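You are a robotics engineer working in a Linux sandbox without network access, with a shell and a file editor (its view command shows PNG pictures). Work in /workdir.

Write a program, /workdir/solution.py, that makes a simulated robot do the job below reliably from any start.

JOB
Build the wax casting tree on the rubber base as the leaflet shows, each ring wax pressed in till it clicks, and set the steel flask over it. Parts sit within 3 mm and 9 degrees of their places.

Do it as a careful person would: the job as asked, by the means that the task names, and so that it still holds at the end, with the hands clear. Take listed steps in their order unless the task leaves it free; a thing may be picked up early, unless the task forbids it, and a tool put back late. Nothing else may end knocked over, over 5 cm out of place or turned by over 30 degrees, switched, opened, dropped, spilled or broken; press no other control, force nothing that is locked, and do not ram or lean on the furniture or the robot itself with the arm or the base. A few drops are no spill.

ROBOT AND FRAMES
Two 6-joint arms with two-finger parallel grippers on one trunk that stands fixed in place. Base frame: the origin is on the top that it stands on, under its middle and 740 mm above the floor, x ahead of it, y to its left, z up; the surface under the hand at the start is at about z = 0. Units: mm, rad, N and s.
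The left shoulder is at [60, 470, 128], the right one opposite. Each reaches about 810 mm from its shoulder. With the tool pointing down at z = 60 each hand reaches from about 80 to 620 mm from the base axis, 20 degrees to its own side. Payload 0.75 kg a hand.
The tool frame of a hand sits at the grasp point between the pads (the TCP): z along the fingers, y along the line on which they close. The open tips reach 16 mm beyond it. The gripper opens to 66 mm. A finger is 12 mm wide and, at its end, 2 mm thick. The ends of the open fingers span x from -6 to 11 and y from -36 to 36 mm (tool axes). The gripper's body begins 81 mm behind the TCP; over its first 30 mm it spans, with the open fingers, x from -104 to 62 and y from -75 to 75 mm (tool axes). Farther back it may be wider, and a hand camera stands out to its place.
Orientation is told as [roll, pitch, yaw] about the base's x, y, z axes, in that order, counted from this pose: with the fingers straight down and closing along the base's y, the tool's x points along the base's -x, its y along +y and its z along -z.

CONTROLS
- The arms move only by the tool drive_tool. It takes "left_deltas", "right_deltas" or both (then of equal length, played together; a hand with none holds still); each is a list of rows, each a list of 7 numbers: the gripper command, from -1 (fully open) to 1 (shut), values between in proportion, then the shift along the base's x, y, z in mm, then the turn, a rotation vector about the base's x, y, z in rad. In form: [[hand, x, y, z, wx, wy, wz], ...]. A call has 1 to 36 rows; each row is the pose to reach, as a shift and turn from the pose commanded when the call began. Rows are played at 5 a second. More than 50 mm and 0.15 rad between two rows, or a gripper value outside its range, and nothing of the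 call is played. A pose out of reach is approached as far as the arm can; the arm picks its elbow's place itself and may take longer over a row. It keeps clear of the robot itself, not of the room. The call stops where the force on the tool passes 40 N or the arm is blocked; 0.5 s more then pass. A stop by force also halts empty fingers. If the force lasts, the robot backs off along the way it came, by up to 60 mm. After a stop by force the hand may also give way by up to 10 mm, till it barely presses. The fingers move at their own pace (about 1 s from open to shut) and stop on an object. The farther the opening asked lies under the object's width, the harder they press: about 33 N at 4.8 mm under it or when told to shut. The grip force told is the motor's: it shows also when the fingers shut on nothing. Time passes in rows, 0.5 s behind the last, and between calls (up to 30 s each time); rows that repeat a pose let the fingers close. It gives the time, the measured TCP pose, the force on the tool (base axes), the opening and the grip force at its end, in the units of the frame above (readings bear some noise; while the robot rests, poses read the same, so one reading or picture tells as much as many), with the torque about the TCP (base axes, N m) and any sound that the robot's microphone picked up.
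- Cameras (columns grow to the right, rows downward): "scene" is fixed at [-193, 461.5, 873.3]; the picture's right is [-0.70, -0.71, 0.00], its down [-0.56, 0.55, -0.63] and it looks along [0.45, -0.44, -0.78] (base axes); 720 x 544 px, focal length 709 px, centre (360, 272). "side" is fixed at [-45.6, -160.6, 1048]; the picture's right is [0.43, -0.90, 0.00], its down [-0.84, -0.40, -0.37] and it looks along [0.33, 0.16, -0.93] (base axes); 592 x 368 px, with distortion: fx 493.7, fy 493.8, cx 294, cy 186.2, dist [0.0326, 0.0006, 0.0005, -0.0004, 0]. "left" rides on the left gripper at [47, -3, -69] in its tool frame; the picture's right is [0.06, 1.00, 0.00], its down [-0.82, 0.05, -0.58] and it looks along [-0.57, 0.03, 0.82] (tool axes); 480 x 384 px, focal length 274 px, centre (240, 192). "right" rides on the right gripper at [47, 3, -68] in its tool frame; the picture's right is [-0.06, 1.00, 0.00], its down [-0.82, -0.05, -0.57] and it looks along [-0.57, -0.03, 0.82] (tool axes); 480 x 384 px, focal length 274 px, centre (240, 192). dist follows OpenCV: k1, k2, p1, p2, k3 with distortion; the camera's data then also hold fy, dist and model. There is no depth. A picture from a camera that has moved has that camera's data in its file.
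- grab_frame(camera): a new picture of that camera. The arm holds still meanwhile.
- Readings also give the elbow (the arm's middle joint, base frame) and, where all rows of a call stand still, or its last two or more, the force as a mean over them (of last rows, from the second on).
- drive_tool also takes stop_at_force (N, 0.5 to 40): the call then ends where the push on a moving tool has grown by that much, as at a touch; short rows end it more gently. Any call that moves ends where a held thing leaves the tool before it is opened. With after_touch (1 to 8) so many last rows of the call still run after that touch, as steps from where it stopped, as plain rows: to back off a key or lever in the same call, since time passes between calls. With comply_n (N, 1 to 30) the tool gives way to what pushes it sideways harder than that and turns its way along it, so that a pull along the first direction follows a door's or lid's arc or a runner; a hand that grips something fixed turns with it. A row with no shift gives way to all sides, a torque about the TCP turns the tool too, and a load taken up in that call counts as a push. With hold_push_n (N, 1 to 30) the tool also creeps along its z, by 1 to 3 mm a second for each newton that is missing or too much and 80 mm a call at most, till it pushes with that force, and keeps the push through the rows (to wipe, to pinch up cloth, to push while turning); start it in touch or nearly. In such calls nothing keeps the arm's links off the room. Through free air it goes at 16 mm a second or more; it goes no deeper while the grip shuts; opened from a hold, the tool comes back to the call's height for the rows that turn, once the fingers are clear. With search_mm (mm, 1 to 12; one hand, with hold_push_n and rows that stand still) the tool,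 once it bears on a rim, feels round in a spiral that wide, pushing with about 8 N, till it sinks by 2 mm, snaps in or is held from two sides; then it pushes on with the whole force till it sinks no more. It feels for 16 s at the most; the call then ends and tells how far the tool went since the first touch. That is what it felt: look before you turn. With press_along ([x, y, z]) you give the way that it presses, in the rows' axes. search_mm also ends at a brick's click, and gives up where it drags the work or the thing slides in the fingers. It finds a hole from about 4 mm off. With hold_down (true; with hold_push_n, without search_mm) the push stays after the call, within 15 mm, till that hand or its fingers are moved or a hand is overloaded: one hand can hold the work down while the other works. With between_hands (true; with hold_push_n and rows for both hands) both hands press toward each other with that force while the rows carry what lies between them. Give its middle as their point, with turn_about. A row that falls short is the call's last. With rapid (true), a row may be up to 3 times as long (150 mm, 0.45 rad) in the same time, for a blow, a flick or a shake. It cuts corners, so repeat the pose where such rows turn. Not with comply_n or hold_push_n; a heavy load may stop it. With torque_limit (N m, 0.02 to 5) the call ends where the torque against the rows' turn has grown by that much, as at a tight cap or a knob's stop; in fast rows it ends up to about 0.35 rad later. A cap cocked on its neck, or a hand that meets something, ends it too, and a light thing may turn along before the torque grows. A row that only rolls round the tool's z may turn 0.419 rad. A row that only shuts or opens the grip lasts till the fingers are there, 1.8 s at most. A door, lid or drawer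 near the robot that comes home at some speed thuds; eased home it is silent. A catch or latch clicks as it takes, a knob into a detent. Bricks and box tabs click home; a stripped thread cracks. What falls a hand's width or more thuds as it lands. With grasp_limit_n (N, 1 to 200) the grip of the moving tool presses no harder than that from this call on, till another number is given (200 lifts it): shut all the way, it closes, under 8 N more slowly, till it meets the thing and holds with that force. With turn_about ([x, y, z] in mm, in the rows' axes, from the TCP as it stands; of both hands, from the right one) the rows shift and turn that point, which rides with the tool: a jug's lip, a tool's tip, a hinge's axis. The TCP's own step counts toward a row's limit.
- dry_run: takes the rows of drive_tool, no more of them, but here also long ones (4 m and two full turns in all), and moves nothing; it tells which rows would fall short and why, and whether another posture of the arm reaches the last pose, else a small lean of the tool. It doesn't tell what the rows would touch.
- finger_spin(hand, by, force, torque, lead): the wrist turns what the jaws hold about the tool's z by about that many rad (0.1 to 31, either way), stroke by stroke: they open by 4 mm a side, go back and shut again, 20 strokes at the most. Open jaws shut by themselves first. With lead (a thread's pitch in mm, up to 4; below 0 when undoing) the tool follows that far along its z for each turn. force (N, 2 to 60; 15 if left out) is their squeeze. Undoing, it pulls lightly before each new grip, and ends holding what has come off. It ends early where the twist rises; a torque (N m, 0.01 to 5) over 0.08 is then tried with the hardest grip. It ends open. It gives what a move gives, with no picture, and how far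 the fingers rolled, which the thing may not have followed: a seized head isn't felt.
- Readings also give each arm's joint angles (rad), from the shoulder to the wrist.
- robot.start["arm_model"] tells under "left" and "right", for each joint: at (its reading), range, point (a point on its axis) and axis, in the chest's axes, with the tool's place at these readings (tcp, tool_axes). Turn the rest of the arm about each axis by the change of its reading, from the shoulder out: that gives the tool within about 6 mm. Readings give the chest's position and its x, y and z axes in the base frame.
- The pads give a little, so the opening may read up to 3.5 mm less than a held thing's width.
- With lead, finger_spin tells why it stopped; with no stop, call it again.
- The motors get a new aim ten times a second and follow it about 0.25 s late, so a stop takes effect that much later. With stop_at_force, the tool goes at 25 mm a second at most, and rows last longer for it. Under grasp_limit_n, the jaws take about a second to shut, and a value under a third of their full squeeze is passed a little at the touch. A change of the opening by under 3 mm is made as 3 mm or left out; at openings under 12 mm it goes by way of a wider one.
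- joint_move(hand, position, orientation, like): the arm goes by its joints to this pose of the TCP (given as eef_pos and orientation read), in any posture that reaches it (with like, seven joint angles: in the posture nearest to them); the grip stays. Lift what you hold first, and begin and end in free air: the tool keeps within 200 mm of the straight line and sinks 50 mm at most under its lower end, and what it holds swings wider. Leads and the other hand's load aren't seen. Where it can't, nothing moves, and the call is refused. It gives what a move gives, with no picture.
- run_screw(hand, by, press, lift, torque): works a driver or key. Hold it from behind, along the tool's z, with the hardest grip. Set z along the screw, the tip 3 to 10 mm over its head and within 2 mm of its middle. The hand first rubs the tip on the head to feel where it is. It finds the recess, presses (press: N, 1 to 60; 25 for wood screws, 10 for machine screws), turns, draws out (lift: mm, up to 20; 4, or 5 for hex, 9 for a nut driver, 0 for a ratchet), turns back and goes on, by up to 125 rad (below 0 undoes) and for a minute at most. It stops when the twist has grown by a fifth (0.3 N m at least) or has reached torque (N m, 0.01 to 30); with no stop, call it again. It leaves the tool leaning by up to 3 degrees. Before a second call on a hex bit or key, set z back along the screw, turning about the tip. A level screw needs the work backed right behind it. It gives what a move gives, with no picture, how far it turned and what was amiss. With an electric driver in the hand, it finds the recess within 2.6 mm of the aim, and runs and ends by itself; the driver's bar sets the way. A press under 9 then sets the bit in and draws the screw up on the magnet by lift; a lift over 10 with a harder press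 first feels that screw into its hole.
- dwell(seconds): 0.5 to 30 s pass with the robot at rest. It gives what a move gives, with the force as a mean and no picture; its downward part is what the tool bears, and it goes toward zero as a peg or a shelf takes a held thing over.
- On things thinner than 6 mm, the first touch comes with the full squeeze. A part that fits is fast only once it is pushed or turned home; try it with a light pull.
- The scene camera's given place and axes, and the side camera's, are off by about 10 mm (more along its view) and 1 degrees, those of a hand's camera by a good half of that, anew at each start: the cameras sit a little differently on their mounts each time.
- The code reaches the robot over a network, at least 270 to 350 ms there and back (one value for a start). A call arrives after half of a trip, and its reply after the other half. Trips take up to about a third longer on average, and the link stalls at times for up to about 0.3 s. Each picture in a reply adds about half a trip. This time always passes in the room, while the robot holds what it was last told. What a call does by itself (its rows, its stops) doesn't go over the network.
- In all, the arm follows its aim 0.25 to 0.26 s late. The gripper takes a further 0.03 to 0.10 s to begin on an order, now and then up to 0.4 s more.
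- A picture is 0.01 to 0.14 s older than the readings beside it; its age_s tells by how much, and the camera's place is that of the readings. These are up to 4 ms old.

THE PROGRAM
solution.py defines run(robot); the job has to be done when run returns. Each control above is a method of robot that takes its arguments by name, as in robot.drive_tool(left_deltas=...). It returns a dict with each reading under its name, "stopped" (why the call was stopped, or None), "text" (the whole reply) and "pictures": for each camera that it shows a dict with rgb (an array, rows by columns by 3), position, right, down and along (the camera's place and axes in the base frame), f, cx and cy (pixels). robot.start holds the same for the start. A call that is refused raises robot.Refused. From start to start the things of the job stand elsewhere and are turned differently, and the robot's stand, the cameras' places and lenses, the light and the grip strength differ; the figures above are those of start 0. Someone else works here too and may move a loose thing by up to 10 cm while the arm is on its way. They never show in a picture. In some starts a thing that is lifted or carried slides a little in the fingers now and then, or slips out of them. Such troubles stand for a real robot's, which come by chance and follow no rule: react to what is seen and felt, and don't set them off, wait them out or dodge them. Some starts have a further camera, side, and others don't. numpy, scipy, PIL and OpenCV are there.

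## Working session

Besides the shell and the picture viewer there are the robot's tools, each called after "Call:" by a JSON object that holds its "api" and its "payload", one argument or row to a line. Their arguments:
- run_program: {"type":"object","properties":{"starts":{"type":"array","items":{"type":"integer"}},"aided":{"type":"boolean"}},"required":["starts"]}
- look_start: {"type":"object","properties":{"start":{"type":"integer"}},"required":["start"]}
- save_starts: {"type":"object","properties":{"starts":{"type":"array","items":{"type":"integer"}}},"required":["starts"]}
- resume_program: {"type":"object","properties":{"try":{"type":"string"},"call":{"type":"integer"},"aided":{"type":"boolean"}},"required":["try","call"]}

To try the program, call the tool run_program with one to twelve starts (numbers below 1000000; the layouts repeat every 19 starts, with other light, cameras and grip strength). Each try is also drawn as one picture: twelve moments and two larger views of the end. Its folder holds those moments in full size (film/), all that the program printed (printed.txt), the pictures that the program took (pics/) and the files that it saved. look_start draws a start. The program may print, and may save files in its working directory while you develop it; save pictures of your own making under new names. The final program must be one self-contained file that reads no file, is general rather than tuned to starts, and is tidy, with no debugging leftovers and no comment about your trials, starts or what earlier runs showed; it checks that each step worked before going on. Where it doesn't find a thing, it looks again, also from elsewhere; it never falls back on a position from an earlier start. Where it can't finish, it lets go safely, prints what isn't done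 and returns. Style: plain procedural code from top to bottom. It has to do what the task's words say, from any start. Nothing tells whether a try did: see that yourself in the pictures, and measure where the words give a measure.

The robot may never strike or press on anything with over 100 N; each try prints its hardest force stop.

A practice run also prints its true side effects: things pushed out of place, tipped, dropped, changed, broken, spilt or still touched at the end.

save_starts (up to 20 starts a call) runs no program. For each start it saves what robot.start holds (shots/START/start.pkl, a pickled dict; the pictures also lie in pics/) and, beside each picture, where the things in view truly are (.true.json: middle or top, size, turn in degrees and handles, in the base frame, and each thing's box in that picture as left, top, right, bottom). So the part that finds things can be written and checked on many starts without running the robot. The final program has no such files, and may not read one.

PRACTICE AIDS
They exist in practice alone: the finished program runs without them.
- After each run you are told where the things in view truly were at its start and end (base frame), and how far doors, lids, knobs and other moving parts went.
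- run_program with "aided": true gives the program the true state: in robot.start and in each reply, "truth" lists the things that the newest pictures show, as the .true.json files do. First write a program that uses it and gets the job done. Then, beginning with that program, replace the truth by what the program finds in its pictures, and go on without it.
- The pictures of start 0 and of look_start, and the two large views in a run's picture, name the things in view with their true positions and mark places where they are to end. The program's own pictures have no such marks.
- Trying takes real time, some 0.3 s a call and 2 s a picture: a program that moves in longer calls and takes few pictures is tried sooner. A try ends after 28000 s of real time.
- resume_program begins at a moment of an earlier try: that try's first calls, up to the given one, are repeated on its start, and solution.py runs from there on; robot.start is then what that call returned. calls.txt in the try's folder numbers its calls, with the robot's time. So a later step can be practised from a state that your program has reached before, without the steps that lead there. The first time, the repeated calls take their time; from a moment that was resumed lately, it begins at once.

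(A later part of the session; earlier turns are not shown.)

```bash
cd /workdir && cat src/p1.py src/p2.py
```

```text
"""Builds the wax casting tree on the rubber base and sets the flask over it.

Each part has a 3D model whose outline is fitted to the hand cameras' pictures.
A survey of the table finds the parts and calibrates both arms. Then the parts
are fetched in the leaflet's order, lined up by sight, seated and checked.
Units are mm, rad and N. Poses are 4 x 4 matrices in the base frame. A hand's
frame has the tool's axes and its origin midway between the fingertips.
"""
from types import SimpleNamespace as Record

import cv2
import numpy as np
from scipy.spatial import cKDTree
from scipy.spatial.transform import Rotation

PI = np.pi
UP = np.array([0., 0., 1.])
world = Record(robot=None, arms=[], things=[], base=None)


class Trouble(Exception):
    """A step did not work as planned."""


# ---------------------------------------------------------------- poses

def pose(R=np.eye(3), p=(0, 0, 0)):
    T = np.eye(4)
    T[:3, :3], T[:3, 3] = R, p
    return T


def turn(x=0., y=0., z=0.):
    return pose(cv2.Rodrigues(np.array([x, y, z], float))[0])


def shift(x=0., y=0., z=0.):
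    return pose(p=(x, y, z))


def inv(T):
    return pose(T[:3, :3].T, -T[:3, 3] @ T[:3, :3])


def apply(T, points):
    return np.asarray(points) @ T[:3, :3].T + T[:3, 3]


def nudge(T, d):
    """T shifted by d[:3] and turned about its own origin by d[3:6]."""
    return pose(turn(*d[3:6])[:3, :3] @ T[:3, :3], T[:3, 3] + d[:3])


def diff(A, B):
    """The nudge that takes B to A."""
    return np.r_[A[:3, 3] - B[:3, 3], Rotation.from_matrix(A[:3, :3] @ B[:3, :3].T).as_rotvec()]


def norm(v):
    return np.linalg.norm(v, axis=-1)


def apart(A, B):
    return norm(A[:2, 3] - B[:2, 3])


def yaw_of(T):
    return np.arctan2(T[1, 0], T[0, 0])


def on_table(x, y, yaw=0.):
    return shift(x, y) @ turn(z=yaw)


def trust(sigmas, frame=np.eye(4)):
    """Information matrix of a pose with these uncertainties along the frame's axes."""
    A = np.kron(np.eye(2), frame[:3, :3])
    return A @ np.diag(np.asarray(sigmas, float) ** -2) @ A.T


# ---------------------------------------------------------------- shapes

def subdivide(rows, step):
    out = []
    for a, b in zip(rows, rows[1:]):
        n = max(1, int(np.ceil(norm(b - a).max() / step)))
        out += [a + (b - a) * k / n for k in range(n)]
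    return np.array(out + [rows[-1]])


def loft(loops, step=7):
    """Outward-facing quads that join a series of closed loops."""
    G = np.asarray(loops, float)
    G = subdivide(subdivide(np.concatenate([G, G[:, :1]], 1), step).swapaxes(0, 1), step)
    Q = np.stack([G[:-1, :-1], G[1:, :-1], G[1:, 1:], G[:-1, 1:]], 2).reshape(-1, 4, 3)
    volume = (np.cross(Q[:, 2] - Q[:, 0], Q[:, 3] - Q[:, 1]) * Q.mean(1)).sum()
    return Q if volume > 0 else Q[:, ::-1]


def lathe(profile, sides=24):
    """A profile of (radius, z) spun about z; four sides give a square bar."""
    a = (np.arange(sides) + .5) * 2 * PI / sides
    k = 2 ** .5 if sides == 4 else 1 + (PI / sides) ** 2 / 5
    return loft([np.c_[r * k * np.cos(a), r * k * np.sin(a), np.full(sides, z)] for r, z in profile])


def stack(sections, step=7):
    """A solid through rectangles given as (x0, x1, y0, y1, z)."""
    L = [np.array([[a, c, z], [b, c, z], [b, d, z], [a, d, z]], float) for a, b, c, d, z in sections]
    return loft([L[0] * 0 + L[0].mean(0)] + L + [L[-1] * 0 + L[-1].mean(0)], step)


def box(x0, x1, y0, y1, z0, z1):
    return stack([(x0, x1, y0, y1, z0), (x0, x1, y0, y1, z1)])


def tube(r0, r1, z0, z1, bevel=0.):
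    b = max(bevel, .01)
    return [(r0, z0), (r1 - b, z0), (r1, z0 + b), (r1, z1 - b), (r1 - b, z1), (r0, z1), (r0, z0)]


def mesh(*solids):
    """Faces of the solids, and points along their convex edges with both faces' normals."""
    normals, edges = [], []
    for Q in solids:
        N = np.cross(Q[:, 2] - Q[:, 0], Q[:, 3] - Q[:, 1])
        N /= norm(N)[:, None]
        normals.append(N)
        A, B = Q.reshape(-1, 3), np.roll(Q, -1, 1).reshape(-1, 3)
        real = norm(B - A) > 1e-6
        A, B, N = A[real], B[real], np.repeat(N, 4, 0)[real]
        i, j = cKDTree(A + B).query_pairs(1e-5, output_type='ndarray').T
        convex = (np.cross(N[i], N[j]) * (B - A)[i]).sum(1) > .01 * norm(B - A)[i]
        for a, b, n1, n2 in zip(A[i[convex]], B[i[convex]], N[i[convex]], N[j[convex]]):
            n = int(np.ceil(norm(b - a) / 1.5))
            edges += [(a + (b - a) * (k + .5) / n, (b - a) / n, n1, n2) for k in range(n)]
    quads = np.concatenate(solids)
    corners = quads.reshape(-1, 3)
    cloud = corners[np.unique((corners / 2.5).round(), axis=0, return_index=True)[1]]
    low, high = corners.min(0), corners.max(0)
    return Record(quads=quads, normals=np.concatenate(normals), centres=quads.mean(1), edges=np.array(edges),
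                  cloud=cloud, middle=(low + high) / 2, radius=norm(corners - (low + high) / 2).max())


def ring_mesh(inner, outer, *head):
    """A ring in the xz plane about its origin, with its stem along -z."""
    band = apply(turn(x=PI / 2), lathe(tube(inner, outer, -3.85, 3.85, .65), 40))
    stem = lathe([(0, -STEM_TIP), (1.5, -STEM_TIP), (2, 2.5 - STEM_TIP), (2, -COLLAR), (3.6, -COLLAR),
                  (3.6, -11.7), (2.6, -11.7), (2.6, -10.2), (0, -10.2)], 16)
    return mesh(band, stem, *head)


def runner_mesh():
    branch = [box(7.5, 23.3, -2.9, 2.9, .8, 5.95),
              lathe([(0, 0), (5.12, 0), (5.12, 11.95), (0, 11.95)]) + [BRANCH, 0, 0]]
    return mesh(lathe(tube(4.3, 8.27, 0, 11.95, .55), 4),
                *[apply(quarter, solid) for solid in branch for quarter in QUARTERS])


QUARTERS = [turn(z=k * PI / 2) for k in range(4)]
BRANCH = 27.5      # from a runner's middle to its sockets
COLLAR = 14.0      # from a ring's middle to the collar that seats on a socket
STEM_TIP = 21.0    # from a ring's middle to the end of its stem
FINGER = [(-4.9, 4.9, 0, 1.9, 0), (-28.6, 17.8, 6.6, 30.6, -65), (-32, 25, 7.8, 31, -77), (-32, 25, 9, 31, -96)]
SHAPES = dict(
    base=mesh(lathe([(0, 0), (52.4, 0), (52.4, 15.8), (51.7, 16.5), (48, 16.5), (47, 5), (14, 5), (10, 22),
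                     (0, 22)], 64)),
    rod=mesh(box(-4, 4, -4, 4, 0, 76)),
    runner=runner_mesh(),
    spacer=mesh(lathe(tube(6, 8.9, 0, 34, .2), 32)),
    blue=ring_mesh(8.4, 10.8),
    green=ring_mesh(8.6, 10.6, box(-6.5, 6.5, -4.9, 4.9, 8.7, 12)),
    purple=ring_mesh(8.6, 10.6, lathe([(0, 8.3), (4.6, 8.3), (7, 10.5), (7, 13), (4.7, 14.8), (0, 14.8)])),
    flask=mesh(lathe(tube(43.5, 45, 0, 120), 64)),
    rack=mesh(box(-15.7, 15.7, -110, 110, 0, 16.3)),
    block=mesh(box(-19.7, 19.7, -24.7, 24.7, 0, 23.7)),
    leaflet=mesh(stack([(0, 193, -210, 210, 0), (134, 136, -210, 210, 265)], 14)),
    post=mesh(lathe([(0, 0), (52, 0), (52, 45), (40, 75), (28, 110), (28, 400), (0, 400)])),
    pedestal=mesh(lathe([(0, 0), (108, 0), (108, 12), (70, 14), (65, 130), (0, 130)])),
    finger=mesh(stack(FINGER)),
    thumb=mesh(stack([(a, b, -d, -c, z) for a, b, c, d, z in FINGER])))

# The ways that each kind of thing rests: its pose over a spot of the table,
# and the turn about the vertical after which it looks the same (0: any turn).
RESTS = dict(
    base=dict(upright=(shift(), 0)),
    rod=dict(racked=(shift(z=4), PI / 2), lying=(shift(0, 38, 4) @ turn(x=PI / 2), PI)),
    runner=dict(upright=(shift(), PI / 2), inverted=(shift(z=12) @ turn(x=PI), PI / 2)),
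    spacer=dict(upright=(shift(), 0), lying=(shift(0, 17, 9) @ turn(x=PI / 2), PI)),
    blue=dict(racked=(shift(z=16 + COLLAR), PI), lying=(shift(z=4) @ turn(x=PI / 2), 2 * PI)),
    green=dict(lying=(shift(z=4.5) @ turn(x=1.52), 2 * PI)),
    purple=dict(lying=(shift(z=5.4) @ turn(x=1.43), 2 * PI)))
KINDS = dict(black=['base'], red=['rod', 'spacer'], orange=['runner'], yellow=['runner'],
             blue=['blue'], green=['green'], purple=['purple'])


def new_thing(kind, colour, T, rest=None):
    """A thing's pose T counts from its owner: the table (None), the base or an arm."""
    return Record(kind=kind, colour=colour, shape=SHAPES[kind], T=T, rest=rest, owner=None)


def place(thing):
    return thing.T if thing.owner is None else thing.owner.T @ thing.T


def put(thing, T, owner):
    thing.T, thing.owner = (T if owner is None else inv(owner.T) @ T), owner


def all_but(*things):
    return [t for t in world.things if not any(t is u for u in things)]


def tree():
    return [world.base] + [t for t in world.things if t.owner is world.base]


# ---------------------------------------------------------------- pictures

HUES = dict(red=(-20, 10), orange=(10, 24), wood=(24, 39), yellow=(39, 60), green=(110, 165),
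            blue=(205, 245), purple=(255, 305))


def colour_cast(rgb):
    pixels = rgb[::4, ::4].reshape(-1, 3).astype(float)
    grey = pixels[(pixels.min(1) > 60) & (np.ptp(pixels, axis=1) < .3 * pixels.max(1))]
    return np.median(grey / grey.mean(1, keepdims=True), 0) if len(grey) else np.ones(3)


def develop(pic):
    """Adds brightness, colour and a soft mask for each colour of thing to a picture."""
    image = (pic.rgb / pic.arm.cast).astype(np.float32)
    ycc = cv2.cvtColor(image, cv2.COLOR_RGB2YCrCb)
    pic.luma, pic.chroma = ycc[..., 0].copy(), ycc[..., 1:].copy()
    hue, sat, value = cv2.split(cv2.cvtColor(cv2.GaussianBlur(image, (0, 0), .7), cv2.COLOR_RGB2HSV))
    hue = (hue + 30) % 360 - 30
    vivid = np.clip((sat * value - 4) / (value * .2 + 4) - .5, 0, 1)
    pic.masks = {name: vivid * ((hue > a) & (hue <= b)) for name, (a, b) in HUES.items()}
    pic.masks['black'] = (1 - vivid) * np.clip((88 - pic.luma) / 16, 0, 1)
    return pic


def project(pic, points):
    P = (points - pic.T[:3, 3]) @ pic.T[:3, :3]
    return P[..., :2] / np.maximum(P[..., 2:], 1) * pic.f + pic.centre


def ray(pic, pixel):
    return pic.T[:3, :3] @ np.r_[(pixel - pic.centre) / pic.f, 1]


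def ground(pic, pixel, z):
    """The point at height z that a pixel shows."""
    way = ray(pic, pixel)
    return pic.T[:3, 3] + way * (z - pic.T[2, 3]) / min(way[2], -.05)


def in_view(pic, pixels, border=4):
    return ((pixels > border) & (pixels < np.array(pic.rgb.shape[1::-1]) - 1 - border)).all(-1)


def sample(image, pixels, mode=cv2.INTER_LINEAR):
    return cv2.remap(image, pixels.astype(np.float32), None, mode, borderMode=cv2.BORDER_REPLICATE)


def fingers(pic):
    return [(SHAPES['finger'], pic.hand @ shift(y=pic.opening / 2), 'black'),
            (SHAPES['thumb'], pic.hand @ shift(y=-pic.opening / 2), 'black')]


def render(pic, items):
    """A picture of the (shape, pose, colour) items in which a pixel holds its item's number."""
    labels = np.zeros(pic.rgb.shape[:2], np.uint8)
    faces, numbers = [], []
    for k, (shape, T, _) in enumerate(items):
        eye = apply(inv(T), pic.T[:3, 3])
        quads = apply(T, shape.quads[(shape.normals * (shape.centres - eye)).sum(1) < 0])
        faces.append(quads[((quads - pic.T[:3, 3]) @ pic.T[:3, 2]).min(1) > 4])
        numbers += [k + 1] * len(faces[-1])
    faces = np.concatenate(faces)
    corners = (project(pic, faces) * 16).round().astype(np.int32)
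    for k in np.argsort(-norm(faces.mean(1) - pic.T[:3, 3])):
        cv2.fillConvexPoly(labels, corners[k], numbers[k], 8, 4)
    return labels


def neighbours(pic, group):
    """The fingers, and the other things that may overlap the group in the picture."""
    def cone(thing):
        way = apply(place(thing), thing.shape.middle) - pic.T[:3, 3]
        return way / norm(way), np.arcsin(min(1, thing.shape.radius / norm(way)))
    cones = [cone(t) for t in group]
    items = fingers(pic)
    for thing in all_but(*group):
        way, width = cone(thing)
        if thing.colour and any(way @ w > np.cos(width + a) for w, a in cones):
            items.append((thing.shape, place(thing), thing.colour))
    return items


def outline(pic, items, k, labels):
    """Points of item k's visible outline, with outward normals and lengths in the picture."""
    shape, T, colour = items[k]
    point, along, n1, n2 = shape.edges.swapaxes(0, 1)
    view = point - apply(inv(T), pic.T[:3, 3])
    side = (n1 * view).sum(1)
    rim = (point[:, 2] > 119.995) & (norm(point[:, :2]) > 44.5) & (colour == 'steel')
    keep = (side * (n2 * view).sum(1) < 0) | rim
    keep[keep] = in_view(pic, project(pic, apply(T, point[keep])))
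    points = apply(T, point[keep])
    if not keep.any():
        return points, np.zeros((0, 2)), np.zeros(0)
    pixels = project(pic, points)
    step = project(pic, apply(T, (point + along)[keep])) - pixels
    length = norm(step) + 1e-9
    normal = step[:, ::-1] * [1, -1] * (np.sign(side[keep]) / length)[:, None]
    seen = sample(labels, pixels[:, None] + normal[:, None] * np.array([[-.7], [2], [3.5]]), cv2.INTER_NEAREST)
    alike = np.array([False] + [c == colour for _, _, c in items])
    good = (seen[:, 0] == k + 1) & (rim[keep] | ~alike[seen[:, 1:]].any(1))
    return points[good], normal[good], np.minimum(length[good], 6)


def find_edges(pic, colour, pixels, normal, reach):
    """Where along each normal this colour ends, and whether such an edge shows."""
    s = np.arange(-reach - 3, reach + 3.1, .5)
    lines = pixels[:, None] + normal[:, None] * s[:, None]
    luma = sample(pic.luma, lines)
    slope = luma[:, 8:-4] - luma[:, 4:-8]
    if colour == 'steel':
        slope, weight = abs(slope), .5
    elif colour == 'black':
        weight = .3 * sample(pic.masks[colour], lines)[:, 2:-10]
    else:
        mask = sample(pic.masks[colour], lines)
        chroma = sample(pic.chroma, lines) * (100 / (cv2.GaussianBlur(luma, (0, 1), 2.2) + 15))[..., None] ** .3
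        slope = np.hypot(norm(chroma[:, 8:-4] - chroma[:, 4:-8]), .3 * slope)
        weight = np.maximum(mask[:, 2:-10], mask[:, 4:-8]) * (1 - .9 * mask[:, 11:-1])
    s = s[7:-7]
    a, b, c = slope[:, :-2], slope[:, 1:-1], slope[:, 2:]
    merit = (slope * weight)[:, 1:-1] * np.exp(-.5 * (s / reach) ** 2) * ((b >= a) & (b > c))
    best = np.arange(len(pixels)), merit.argmax(1)
    offset = s[best[1]] + np.clip(.25 * (a - c)[best] / np.minimum((a - 2 * b + c)[best], -1e-6), -.5, .5)
    return pixels + normal * offset[:, None], merit[best] > 1.5


def slide_onto(pic, items, count, reach):
    """The picture shift that lays the first items best on their colours."""
    labels = render(pic, items)
    x, y, w, h = cv2.boundingRect(((labels > 0) & (labels <= count)).astype(np.uint8))
    if w == 0:
        return np.zeros(2)
    clear = render(pic, fingers(pic)) == 0
    grid = np.arange(-reach, reach + 1)
    merit = -.02 * (grid[:, None] ** 2 + grid ** 2)
    for colour in {c for _, _, c in items[:count]} - {'steel'}:
        own = np.isin(labels[y:y + h, x:x + w], [k + 1 for k in range(count) if items[k][2] == colour])
        mask = np.pad((pic.masks[colour] - .4) * clear, reach)[y:y + h + 2 * reach, x:x + w + 2 * reach]
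        merit = merit + cv2.matchTemplate(mask, own.astype(np.float32), cv2.TM_CCORR)
    return np.array(cv2.minMaxLoc(merit)[3], float) - reach


def fit(pic, group, prior, slide=0, reaches=(6, 4, 2), anchor=None):
    """Fits things that move as one to a picture, giving a new pose of the first of them.

    prior tells how well the anchor (by default the present pose) is known.
    The score is the share of the visible outline that lies on edges.
    """
    T = place(group[0])
    anchor = T if anchor is None else anchor
    members = [(t.shape, inv(T) @ place(t), t.colour) for t in group]
    others = neighbours(pic, group)
    result = Record(T=T, score=0., length=0., info=np.zeros((6, 6)))
    if slide:
        middle = apply(T, group[0].shape.middle)
        pixel = project(pic, middle)
        moved = slide_onto(pic, [(s, T @ G, c) for s, G, c in members] + others, len(group), slide)
        J = (project(pic, middle + np.eye(3)) - pixel).T
        T = shift(*np.linalg.solve(J.T @ J + prior[:3, :3] * .01, J.T @ moved)) @ T
    for reach in reaches:
        items = [(s, T @ G, c) for s, G, c in members] + others
        labels = render(pic, items)
        rows = []
        for k, thing in enumerate(group):
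            points, normal, length = outline(pic, items, k, labels)
            if len(points):
                rows.append((apply(inv(T), points), normal, length,
                             *find_edges(pic, thing.colour, project(pic, points), normal, reach)))
        if not rows:
            return result
        local, normal, length, edge, found = (np.concatenate(column) for column in zip(*rows))
        for _ in range(4):
            points = apply(T, local)
            P = apply(inv(pic.T), points)
            miss = ((edge - project(pic, points)) * normal).sum(1)
            slope = (np.c_[normal, -(normal * P[:, :2]).sum(1) / P[:, 2]] * pic.f / P[:, 2:]) @ pic.T[:3, :3].T
            J = np.c_[slope, np.cross(points - T[:3, 3], slope)]
            weight = found * length / 8 / (1 + (miss / (.3 + reach / 3)) ** 2) ** 2
            info = J.T @ (J * weight[:, None])
            T = nudge(T, np.linalg.solve(info + prior, J.T @ (weight * miss) - prior @ diff(T, anchor)))
        result = Record(T=T, score=length @ (found & (abs(miss) < 1.2)) / length.sum(), length=length.sum(), info=info)
    return result


def recognise(pic, colour, blob, slack):
    """The resting thing that best explains a blob of colour, or None."""
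    pixel = np.argwhere(blob).mean(0)[::-1]
    guesses = []
    for kind in KINDS[colour]:
        for rest, (lie, period) in RESTS[kind].items():
            shape, tried = SHAPES[kind], []
            for yaw in np.arange(0, period, PI / 10) if period else [0]:
                T = turn(z=yaw) @ lie
                middle = apply(T, shape.middle)
                T = shift(*(ground(pic, pixel, middle[2]) - middle)) @ T
                drawn = cv2.findNonZero(render(pic, [(shape, T, colour)]))
                if drawn is None or not .3 < blob.sum() / len(drawn) < 2.5:
                    continue
                centre = drawn[:, 0].mean(0)
                moved = np.clip((drawn[:, 0] + pixel - centre).round().astype(int), 0, np.array(blob.shape[::-1]) - 1)
                common = blob[moved[:, 1], moved[:, 0]].sum()
                T = shift(*(ground(pic, pixel, middle[2]) - ground(pic, centre, middle[2]))) @ T
                tried.append((common / (len(drawn) + blob.sum() - common), new_thing(kind, colour, T, rest)))
            guesses += sorted(tried, key=lambda g: -g[0])[:3 if period > PI else 1]
    best = None
    for overlap, thing in guesses:
        if overlap > max(.4, max(g[0] for g in guesses) - .2):
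            thing.fit = fit(pic, [thing], trust([10, 10, slack, slack / 250, slack / 250, .3]), reaches=(6, 4, 3, 2))
            thing.T = thing.fit.T
            drawn = render(pic, [(thing.shape, thing.T, colour)] + neighbours(pic, [thing])) == 1
            thing.merit = (thing.fit.score + (drawn & blob).sum() / (drawn | blob).sum()) / 2
            if thing.merit > (best.merit if best else .62):
                best = thing
    return best


def detect(pic, colour, slack=2.):
    """The things of a colour that rest in full view, apart from the known ones."""
    known = [(t.shape, place(t), t.colour) for t in world.things if t.colour == colour or t.kind == 'leaflet']
    labels = render(pic, fingers(pic) + known)
    hidden = cv2.dilate(np.isin(labels, (1, 2)).astype(np.uint8), np.ones((5, 5))) > 0
    hidden[[0, -1]] = hidden[:, [0, -1]] = True
    taken = cv2.dilate((labels > 2).astype(np.uint8), np.ones((7, 7))) > 0
    mask = (pic.masks[colour] > .5).astype(np.uint8)
    mask = cv2.morphologyEx(mask, cv2.MORPH_OPEN if colour == 'black' else cv2.MORPH_CLOSE, np.ones((3, 3)))
    count, blobs, stats, centres = cv2.connectedComponentsWithStats(mask)
    found = []
    for k in range(1, count):
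        x, y, _ = ground(pic, centres[k], 5)
        if stats[k, 4] > 40 and -120 < x < 680 and abs(y) < 600 and norm([x, y, 0] - pic.T[:3, 3]) < 560:
            blob = blobs == k
            if hidden[blob].sum() < .3 * stats[k, 4] ** .5 and taken[blob].mean() < .5:
                found.append(recognise(pic, colour, blob, slack))
    return [thing for thing in found if thing]
```

```bash
cd /workdir && cat src/p3.py src/p4.py src/surv.py
```

```text
# ---------------------------------------------------------------- arms

UPPER_ARM, FOREARM, TOOL_LENGTH = np.array([59.5, 0, 300]), 300., 199.75
JOINT_LOW = np.array([-3., -1.7, .42, -2.9, .25, -2.95])
JOINT_HIGH = np.array([3., 1.19, 3., 2.9, 2.15, 2.95])
TIPS = shift(4, 0, 15)
DOWN = turn(y=PI)


def camera_pose(shot):
    u, _, v = np.linalg.svd(np.c_[shot['right'], shot['down'], shot['along']])
    return pose(u @ v, shot['position'])


def tool_reading(name, reply):
    return pose(Rotation.from_euler('xyz', reply[name + '_orientation']).as_matrix(), reply[name + '_eef_pos']) @ DOWN


def new_arm(name, start):
    """errors holds 6 joint offsets, 4 joint sags per N m, and a nudge of the hand on the wrist."""
    read = tool_reading(name, start)
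    shot = start['pictures'].get(name) or world.robot.grab_frame(camera=name)['pictures'][name]
    camera = inv(read) @ camera_pose(shot)
    shoulder = np.add(start['arm_model'][name]['point'][1], start['chest position'])
    arm = Record(name=name, shoulder=shoulder, side=np.sign(shoulder[1]), errors=np.zeros(16), cast=np.ones(3),
                 told_camera=camera, camera=inv(TIPS) @ camera, aim=read, aim_known=False, grip=-1.)
    take_readings(arm, start)
    return arm


def joints(arm, tool):
    """Joint angles for a tool pose, with the elbow up; a pose out of reach gives a straight arm."""
    wrist = apply(tool, [0, 0, -TOOL_LENGTH]) - arm.shoulder
    upper, crook = norm(UPPER_ARM), np.arctan2(UPPER_ARM[0], UPPER_ARM[2])
    bend = np.arccos(np.clip((wrist @ wrist - upper ** 2 - FOREARM ** 2) / (2 * upper * FOREARM), -1, 1))
    lean = np.arctan2(norm(wrist[:2]), wrist[2]) - np.arctan2(FOREARM * np.sin(bend), upper + FOREARM * np.cos(bend))
    waist = np.arctan2(wrist[1], wrist[0])
    M = turn(y=-lean - bend) @ turn(z=-waist) @ tool
    return np.array([waist, lean - crook, bend + crook, np.arctan2(M[1, 2], M[0, 2]),
                     np.arccos(np.clip(M[2, 2], -1, 1)), np.arctan2(M[2, 1], -M[2, 0])])


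def chain(arm, q):
    """A point on each joint's axis, the axes, and the tool's pose."""
    frames = [shift(*arm.shoulder) @ turn(z=q[0])]
    for link in (turn(y=q[1]), shift(*UPPER_ARM) @ turn(y=q[2]), shift(z=FOREARM) @ turn(z=q[3]),
                 turn(y=q[4]), turn(z=q[5])):
        frames.append(frames[-1] @ link)
    frames = np.array(frames)
    return frames[:, :3, 3], frames[range(6), :3, [2, 1, 1, 2, 1, 2]], frames[5] @ shift(z=TOOL_LENGTH)


def jacobian(arm, q, point):
    origins, axes, _ = chain(arm, q)
    return np.r_[np.cross(axes, point - origins).T, axes.T]


def error_terms(arm, q):
    """How the joint offsets and the sag under the arm's own weight add to the joint angles."""
    origins, axes, tool = chain(arm, q)
    torque = np.zeros(6)
    for n, mass, centre in ((2, .8, .3 * origins[1] + .7 * origins[2]), (3, .75, .4 * origins[2] + .6 * origins[3]),
                            (6, .85, apply(tool, [-12, 0, -115]))):
        torque[:n] += np.cross(axes[:n], centre - origins[:n])[:, 2] * -.00981 * mass
    return np.c_[np.eye(6), np.diag(torque)[:, 1:5]]


def true_hand(arm, read):
    q = joints(arm, read)
    return chain(arm, q + error_terms(arm, q) @ arm.errors[:10])[2] @ nudge(TIPS, arm.errors[10:])


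def joints_for(arm, hand):
    """The joint readings at which the hand truly has this pose."""
    q = joints(arm, hand @ inv(nudge(TIPS, arm.errors[10:])))
    return q - error_terms(arm, q) @ arm.errors[:10]


def joint_room(arm, hand):
    q = joints(arm, hand @ inv(TIPS)) - arm.errors[:6]
    return min((q - JOINT_LOW).min(), (JOINT_HIGH - q).min())


def take_readings(arm, reply):
    arm.reply, arm.read, arm.opening = reply, tool_reading(arm.name, reply), reply[arm.name + '_opening']
    arm.T = true_hand(arm, arm.read)


def drive(arm, aims, **options):
    """Plays tool poses as rows, and tells whether all of them ran."""
    for first in range(0, len(aims), 36):
        part = aims[first:first + 36]
        rows = [[arm.grip, *diff(aim, arm.aim).tolist()] for aim in part]
        reply = world.robot.drive_tool(**{arm.name + '_deltas': rows}, **options)
        take_readings(arm, reply)
        arm.aim = part[-1]
        if reply['stopped'] or 'hold_push_n' in options:
            arm.aim, arm.aim_known = arm.read, False
        if reply['stopped']:
            return False
    return True


def pin_aim(arm):
    """Rows count from the commanded pose; an absolute move in free air makes that known again."""
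    if not arm.aim_known:
        angles = Rotation.from_matrix((arm.aim @ DOWN)[:3, :3]).as_euler('xyz')
        try:
            take_readings(arm, world.robot.joint_move(hand=arm.name, position=arm.aim[:3, 3].tolist(),
                                                      orientation=angles.tolist(),
                                                      like=arm.reply[arm.name + '_joint angles']))
            arm.aim_known = True
        except world.robot.Refused:
            pass


def joint_rows(arm, stations, step=40.):
    """Tool poses from the present aim through these joint angles, at most step mm apart."""
    aims, q = [], joints(arm, arm.aim)
    for goal in stations:
        goal = np.clip(goal, JOINT_LOW - .025, JOINT_HIGH + .025)
        for n in range(1, 200):
            way = [chain(arm, q + (goal - q) * k / n)[2] for k in range(n + 1)]
            if all(norm(d[:3]) < step and norm(d[3:]) < .145 for d in map(diff, way[1:], way)):
                break
        aims, q = aims + way[1:], goal
    return aims


def set_opening(arm, opening, **options):
    arm.grip = float(np.clip(1 - opening / 33, -1, 1))
    drive(arm, [arm.aim] * 2, **options)


def look(arm):
    shot = world.robot.grab_frame(camera=arm.name)['pictures'][arm.name]
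    pic = Record(arm=arm, rgb=shot['rgb'], f=shot['f'], centre=np.array([shot['cx'], shot['cy']]) - .5,
                 read=camera_pose(shot) @ inv(arm.told_camera), opening=arm.opening)
    locate_camera(pic)
    arm.read, arm.T = pic.read, pic.hand
    return develop(pic)


def locate_camera(pic):
    pic.hand = true_hand(pic.arm, pic.read)
    pic.T = pic.hand @ pic.arm.camera


# ---------------------------------------------------------------- survey

# Views of the table: bearing from the shoulder toward the table's middle, distance from
# the shoulder, height, and the hand's swivel, backward lean and sideways lean.
VIEWS = [(.2, 350, 250, 0, .15, 0), (.6, 400, 240, -.6, .3, -.15), (1., 430, 225, 0, .15, 0),
         (1.15, 440, 200, -1.2, .35, -.2), (1.3, 390, 230, .5, .3, .1), (1.75, 250, 240, 0, .45, 0),
         (1.2, 260, 240, -.5, .3, .25), (.8, 330, 200, 1., .4, .2), (.6, 230, 240, 0, .3, 0),
         (.1, 240, 240, .4, .5, -.2)]
PARKED = (.05, 280, 240, 0, 0, 0)
WANTED = {('base', 'black'): 1, ('rod', 'red'): 1, ('spacer', 'red'): 1, ('runner', 'orange'): 1,
          ('runner', 'yellow'): 1, ('blue', 'blue'): 4, ('green', 'green'): 4, ('purple', 'purple'): 1}


def view_pose(arm, bearing, distance, height, swivel, back, sideways):
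    way = -arm.side
    return (on_table(*arm.shoulder[:2], way * bearing) @ shift(distance, 0, height) @ turn(z=way * swivel)
            @ turn(way * sideways, back) @ DOWN)


def calibrate_camera(arm, pics):
    """Finds the camera's colour cast, and its place on the hand from the outline of the fingers."""
    arm.cast = np.median([colour_cast(pic.rgb[:len(pic.rgb) // 2]) for pic in pics], 0)
    found = []
    for pic in map(develop, pics):
        pair = [new_thing(kind, 'black', T) for kind, (_, T, _) in zip(('finger', 'thumb'), fingers(pic))]
        bare = Record(**{**vars(pic), 'opening': 1e3})
        result = fit(bare, pair, trust([5, 5, 5, .012, .012, .012], pic.hand), 40, (25, 18, 12, 8, 5, 3, 2))
        hand = result.T @ shift(y=-pic.opening / 2)
        found.append((result.score, diff(inv(hand) @ pic.T, arm.camera)))
    found.sort(key=lambda f: -f[0])
    arm.camera = nudge(arm.camera, np.median([d for _, d in found[:5]], 0))
    for pic in pics:
        locate_camera(pic)


def sightings(pics, slack):
    seen = []
    for pic in pics:
        for colour in KINDS:
            for thing in detect(pic, colour, slack):
                thing.pic, thing.in_camera = pic, inv(pic.T) @ thing.T
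                seen.append(thing)
    return seen


def group_sightings(seen, gate):
    """Lists of the sightings that show one and the same thing, the clearest first."""
    groups = []
    for thing in sorted(seen, key=lambda t: -t.merit):
        near = [(apart(g[0].T, thing.T), k) for k, g in enumerate(groups)
                if (g[0].kind, g[0].colour, g[0].rest) == (thing.kind, thing.colour, thing.rest)
                and not any(t.pic is thing.pic for t in g)]
        if near and min(near)[0] < gate:
            groups[min(near)[1]].append(thing)
        else:
            groups.append([thing])
    return sorted(groups, key=lambda g: -sum(t.merit - .6 for t in g))


def calibrate_arms(pics, groups):
    """Adjusts both arms' errors till all views agree on where things rest on the table."""
    sigma = np.r_[np.tile([.03] * 6 + [.004] * 4 + [1.2] * 3 + [.005] * 3, 2), [.002] * 6 * len(pics),
                  [100.] * 2 * len(groups)]
    spots = [np.mean([t.T[:2, 3] for t in g], 0) for g in groups]
    x = np.r_[world.arms[0].errors, world.arms[1].errors, np.zeros(len(sigma) - 32)]
    for softness in (1e5, 1e4, 1e3, 100, 20, 10, 10):
        A, b = np.diag(sigma ** -2), -x / sigma ** 2
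        for g, group in enumerate(groups):
            for thing in group:
                arm, lie = thing.pic.arm, RESTS[thing.kind][thing.rest][0]
                own = 16 * (arm is world.arms[1]) + np.arange(16)
                play = 32 + 6 * [p is thing.pic for p in pics].index(True) + np.arange(6)
                spot = 32 + 6 * len(pics) + 2 * g + np.arange(2)
                q = joints(arm, thing.pic.read)
                terms = error_terms(arm, q)
                hand = chain(arm, q + terms @ x[own[:10]] + x[play])[2] @ nudge(TIPS, x[own[10:]])
                T, R = hand @ arm.camera @ thing.in_camera, hand[:3, :3]
                miss = np.r_[T[:2, 3] - spots[g] - x[spot], T[2, 3] - lie[2, 3],
                             np.cross(UP, T[:3, :3] @ lie[2, :3])[:2]]
                by_joints = jacobian(arm, q, T[:3, 3])
                by_hand = np.block([[R, np.cross(R.T, T[:3, 3] - hand[:3, 3]).T], [0 * R, R]])
                J = np.c_[by_joints @ terms, by_hand, by_joints, -np.eye(6, 2)][:5]
                sight = np.r_[T[:3, 3] - thing.pic.T[:3, 3], 0, 0] * .2 / thing.shape.radius
                spread = np.linalg.inv(thing.fit.info + trust([30, 30, 30, .3, .3, .3]))[:5, :5]
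                W = np.linalg.inv(4 * spread + np.outer(sight, sight) + np.diag([.05, .05, .05, 1e-5, 1e-5]))
                W /= 1 + miss @ W @ miss / softness
                index = np.r_[own, play, spot]
                A[np.ix_(index, index)] += J.T @ W @ J
                b[index] -= J.T @ W @ miss
        x += np.linalg.solve(A, b)
    world.arms[0].errors, world.arms[1].errors = x[:16], x[16:32]
    for pic in pics:
        locate_camera(pic)


def settle(thing):
    """Sets a thing's pose flat on the table, the way that it rests."""
    lie = RESTS[thing.kind][thing.rest][0] if thing.rest else shift()
    spot = thing.T @ inv(lie)
    thing.T = on_table(*spot[:2, 3], yaw_of(spot)) @ lie


def sweep(pics, points, tangents, spots):
    """For each spot (x, y), how well an outline set down there lies on edges in all pictures."""
    total, count = np.zeros(len(spots)), np.zeros(len(spots))
    points = (points + np.c_[spots, np.zeros(len(spots))][:, None]).astype(np.float32)
    for pic in pics:
        shade = np.log(cv2.GaussianBlur(pic.luma, (0, 0), 1.2) + 20)
        slope = np.dstack([cv2.Sobel(shade, cv2.CV_32F, 1, 0), cv2.Sobel(shade, cv2.CV_32F, 0, 1)])
        doubled = (slope[..., 0] + 1j * slope[..., 1]) ** 2
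        doubled = cv2.GaussianBlur((doubled / (abs(doubled) + .02)).view(np.float32).reshape(slope.shape), (0, 0), 1.5)
        clear = cv2.erode((render(pic, fingers(pic)) == 0).astype(np.uint8), np.ones((13, 13)))
        pixels = project(pic, points)
        way = project(pic, points + tangents) - pixels
        angle = 2 * np.arctan2(way[..., 1], way[..., 0])
        edge = sample(doubled, pixels)
        shown = in_view(pic, pixels) & (sample(clear, pixels, cv2.INTER_NEAREST) > 0)
        total -= ((edge[..., 0] * np.cos(angle) + edge[..., 1] * np.sin(angle)) * shown).sum(1)
        count += shown.sum(1)
    return total / (count + points.shape[1])


def grid(x0, x1, y0, y1, step):
    return np.mgrid[x0:x1 + 1e-6:step, y0:y1 + 1e-6:step].reshape(2, -1).T


def find_leaflet(pics):
    s = np.linspace(0, 1, 12)[:, None]
    lines = [([0, -210, 0], [0, 210, 0]), ([0, 0, 0], [0, 210, 0]),
             ([0, -210, 0], [100, 0, 198]), ([0, 210, 0], [100, 0, 198])]
    points = np.concatenate([a + s * np.array(d) for a, d in lines])
    tangents = np.concatenate([np.tile(d / norm(d), (len(s), 1)) for _, d in lines])
    spots, found = grid(330, 600, -200, 200, 5), []
    for yaw in np.arange(-.2, .21, .02):
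        merit = sweep(pics, apply(turn(z=yaw), points), apply(turn(z=yaw), tangents), spots)
        found.append((merit.max(), *spots[merit.argmax()], yaw))
    return new_thing('leaflet', None, on_table(*max(found)[1:]))


def find_flask(pics, spots):
    """The flask's rim and the near half of its foot stand out as edges, though its colour does not."""
    a = np.arange(32) * PI / 16
    circle = np.c_[np.cos(a), np.sin(a), 0 * a]
    points = np.r_[44.5 * circle + 120 * UP, 45 * circle[::2]]
    solid = np.concatenate([apply(t.T, t.shape.cloud) for t in world.things if t.colour is None])
    spots = spots[cKDTree(solid[:, :2]).query(spots)[0] > 35]
    merit = sweep(pics, points, np.cross(UP, np.r_[circle, circle[::2]]), spots)
    return new_thing('flask', 'steel', on_table(*spots[merit.argmax()])) if merit.max() > .2 else None


def find_holders(pics):
    """The wooden racks and the rod's block, from a map of where the pictures show wood."""
    cells = np.dstack([*np.mgrid[0:600:2., -500:500:2.], np.full((300, 500), 16.)])
    votes, views = np.zeros((2, 300, 500))
    for pic in pics:
        pixels = project(pic, cells)
        shown = in_view(pic, pixels) & (sample(render(pic, fingers(pic)), pixels, cv2.INTER_NEAREST) == 0)
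        shown = shown * (1 - sample(pic.masks['blue'] + pic.masks['red'], pixels))
        if any(t.kind == 'flask' for t in world.things):
            flask = [(t.shape, t.T, t.colour) for t in world.things if t.kind == 'flask']
            shown *= sample(render(pic, flask), pixels, cv2.INTER_NEAREST) == 0
        votes, views = votes + shown * sample(pic.masks['wood'], pixels), views + shown
    wood = cv2.morphologyEx((votes > .6 * views + .1).astype(np.uint8), cv2.MORPH_CLOSE, np.ones((7, 7)))
    wood = cv2.morphologyEx(wood, cv2.MORPH_OPEN, np.ones((7, 7)))
    found = []
    for contour in cv2.findContours(wood, cv2.RETR_EXTERNAL, cv2.CHAIN_APPROX_NONE)[0]:
        (x, y), (a, b), angle = cv2.minAreaRect(cells[contour[:, 0, 1], contour[:, 0, 0], :2].astype(np.float32))
        kind = 'rack' if 150 < max(a, b) < 245 else 'block' if 38 < max(a, b) < 70 else None
        if kind and 24 < min(a, b) < 55:
            found.append(new_thing(kind, 'wood', on_table(x, y, np.radians(angle) + (a > b) * PI / 2)))
    return found


def missing():
    return {key: n - sum((t.kind, t.colour) == key for t in world.things) for key, n in WANTED.items()}


def adopt(groups):
    """Takes the best-seen things into the world, as far as such things are missing."""
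    for group in groups:
        thing = group[0]
        if missing()[thing.kind, thing.colour] and not any(
                t.colour == thing.colour and apart(place(t), thing.T) < 14 for t in world.things):
            thing.T[:2, 3] = np.median([t.T[:2, 3] for t in group], 0)
            world.things.append(new_thing(thing.kind, thing.colour, thing.T, thing.rest))
            settle(world.things[-1])


def understand(pics):
    """Calibrates cameras and arms on the first pictures, and maps the table."""
    for arm in world.arms:
        calibrate_camera(arm, [pic for pic in pics if pic.arm is arm])
    seen = sightings(pics, 12)
    for gate in (40, 14):
        groups = group_sightings([t for t in seen if gate < 20 or t.kind != 'blue'], gate)
        calibrate_arms(pics, [g for g in groups if len(g) > 1])
        for thing in seen:
            thing.T = thing.pic.T @ thing.in_camera
    world.things = [find_leaflet(pics), new_thing('post', None, shift(x=-5))]
    world.things += [new_thing('pedestal', None, shift(*arm.shoulder[:2])) for arm in world.arms]
    world.things += filter(None, [find_flask(pics, grid(-40, 600, -520, 520, 5))])
    world.things += find_holders(pics)
    groups = group_sightings(sightings(pics, 2), 12)
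    calibrate_arms(pics, [g for g in groups if len(g) > 1])
    adopt(groups)


def run(robot):
    import pickle
    world.robot=robot;world.arms=[new_arm(n,robot.start) for n in('left','right')]
    for arm in world.arms:
        pin_aim(arm);drive(arm,joint_rows(arm,[joints_for(arm,view_pose(arm,*PARKED))]))
    pics=[]
    for arm in world.arms:
        for v in VIEWS+[PARKED]:
            drive(arm,joint_rows(arm,[joints_for(arm,view_pose(arm,*v))]*2))
            if v is not PARKED: pics.append(look(arm))
    for p in pics: del p.luma,p.chroma,p.masks
    pickle.dump((world.arms,pics,robot.start['truth']),open('survey.pkl','wb'))
```

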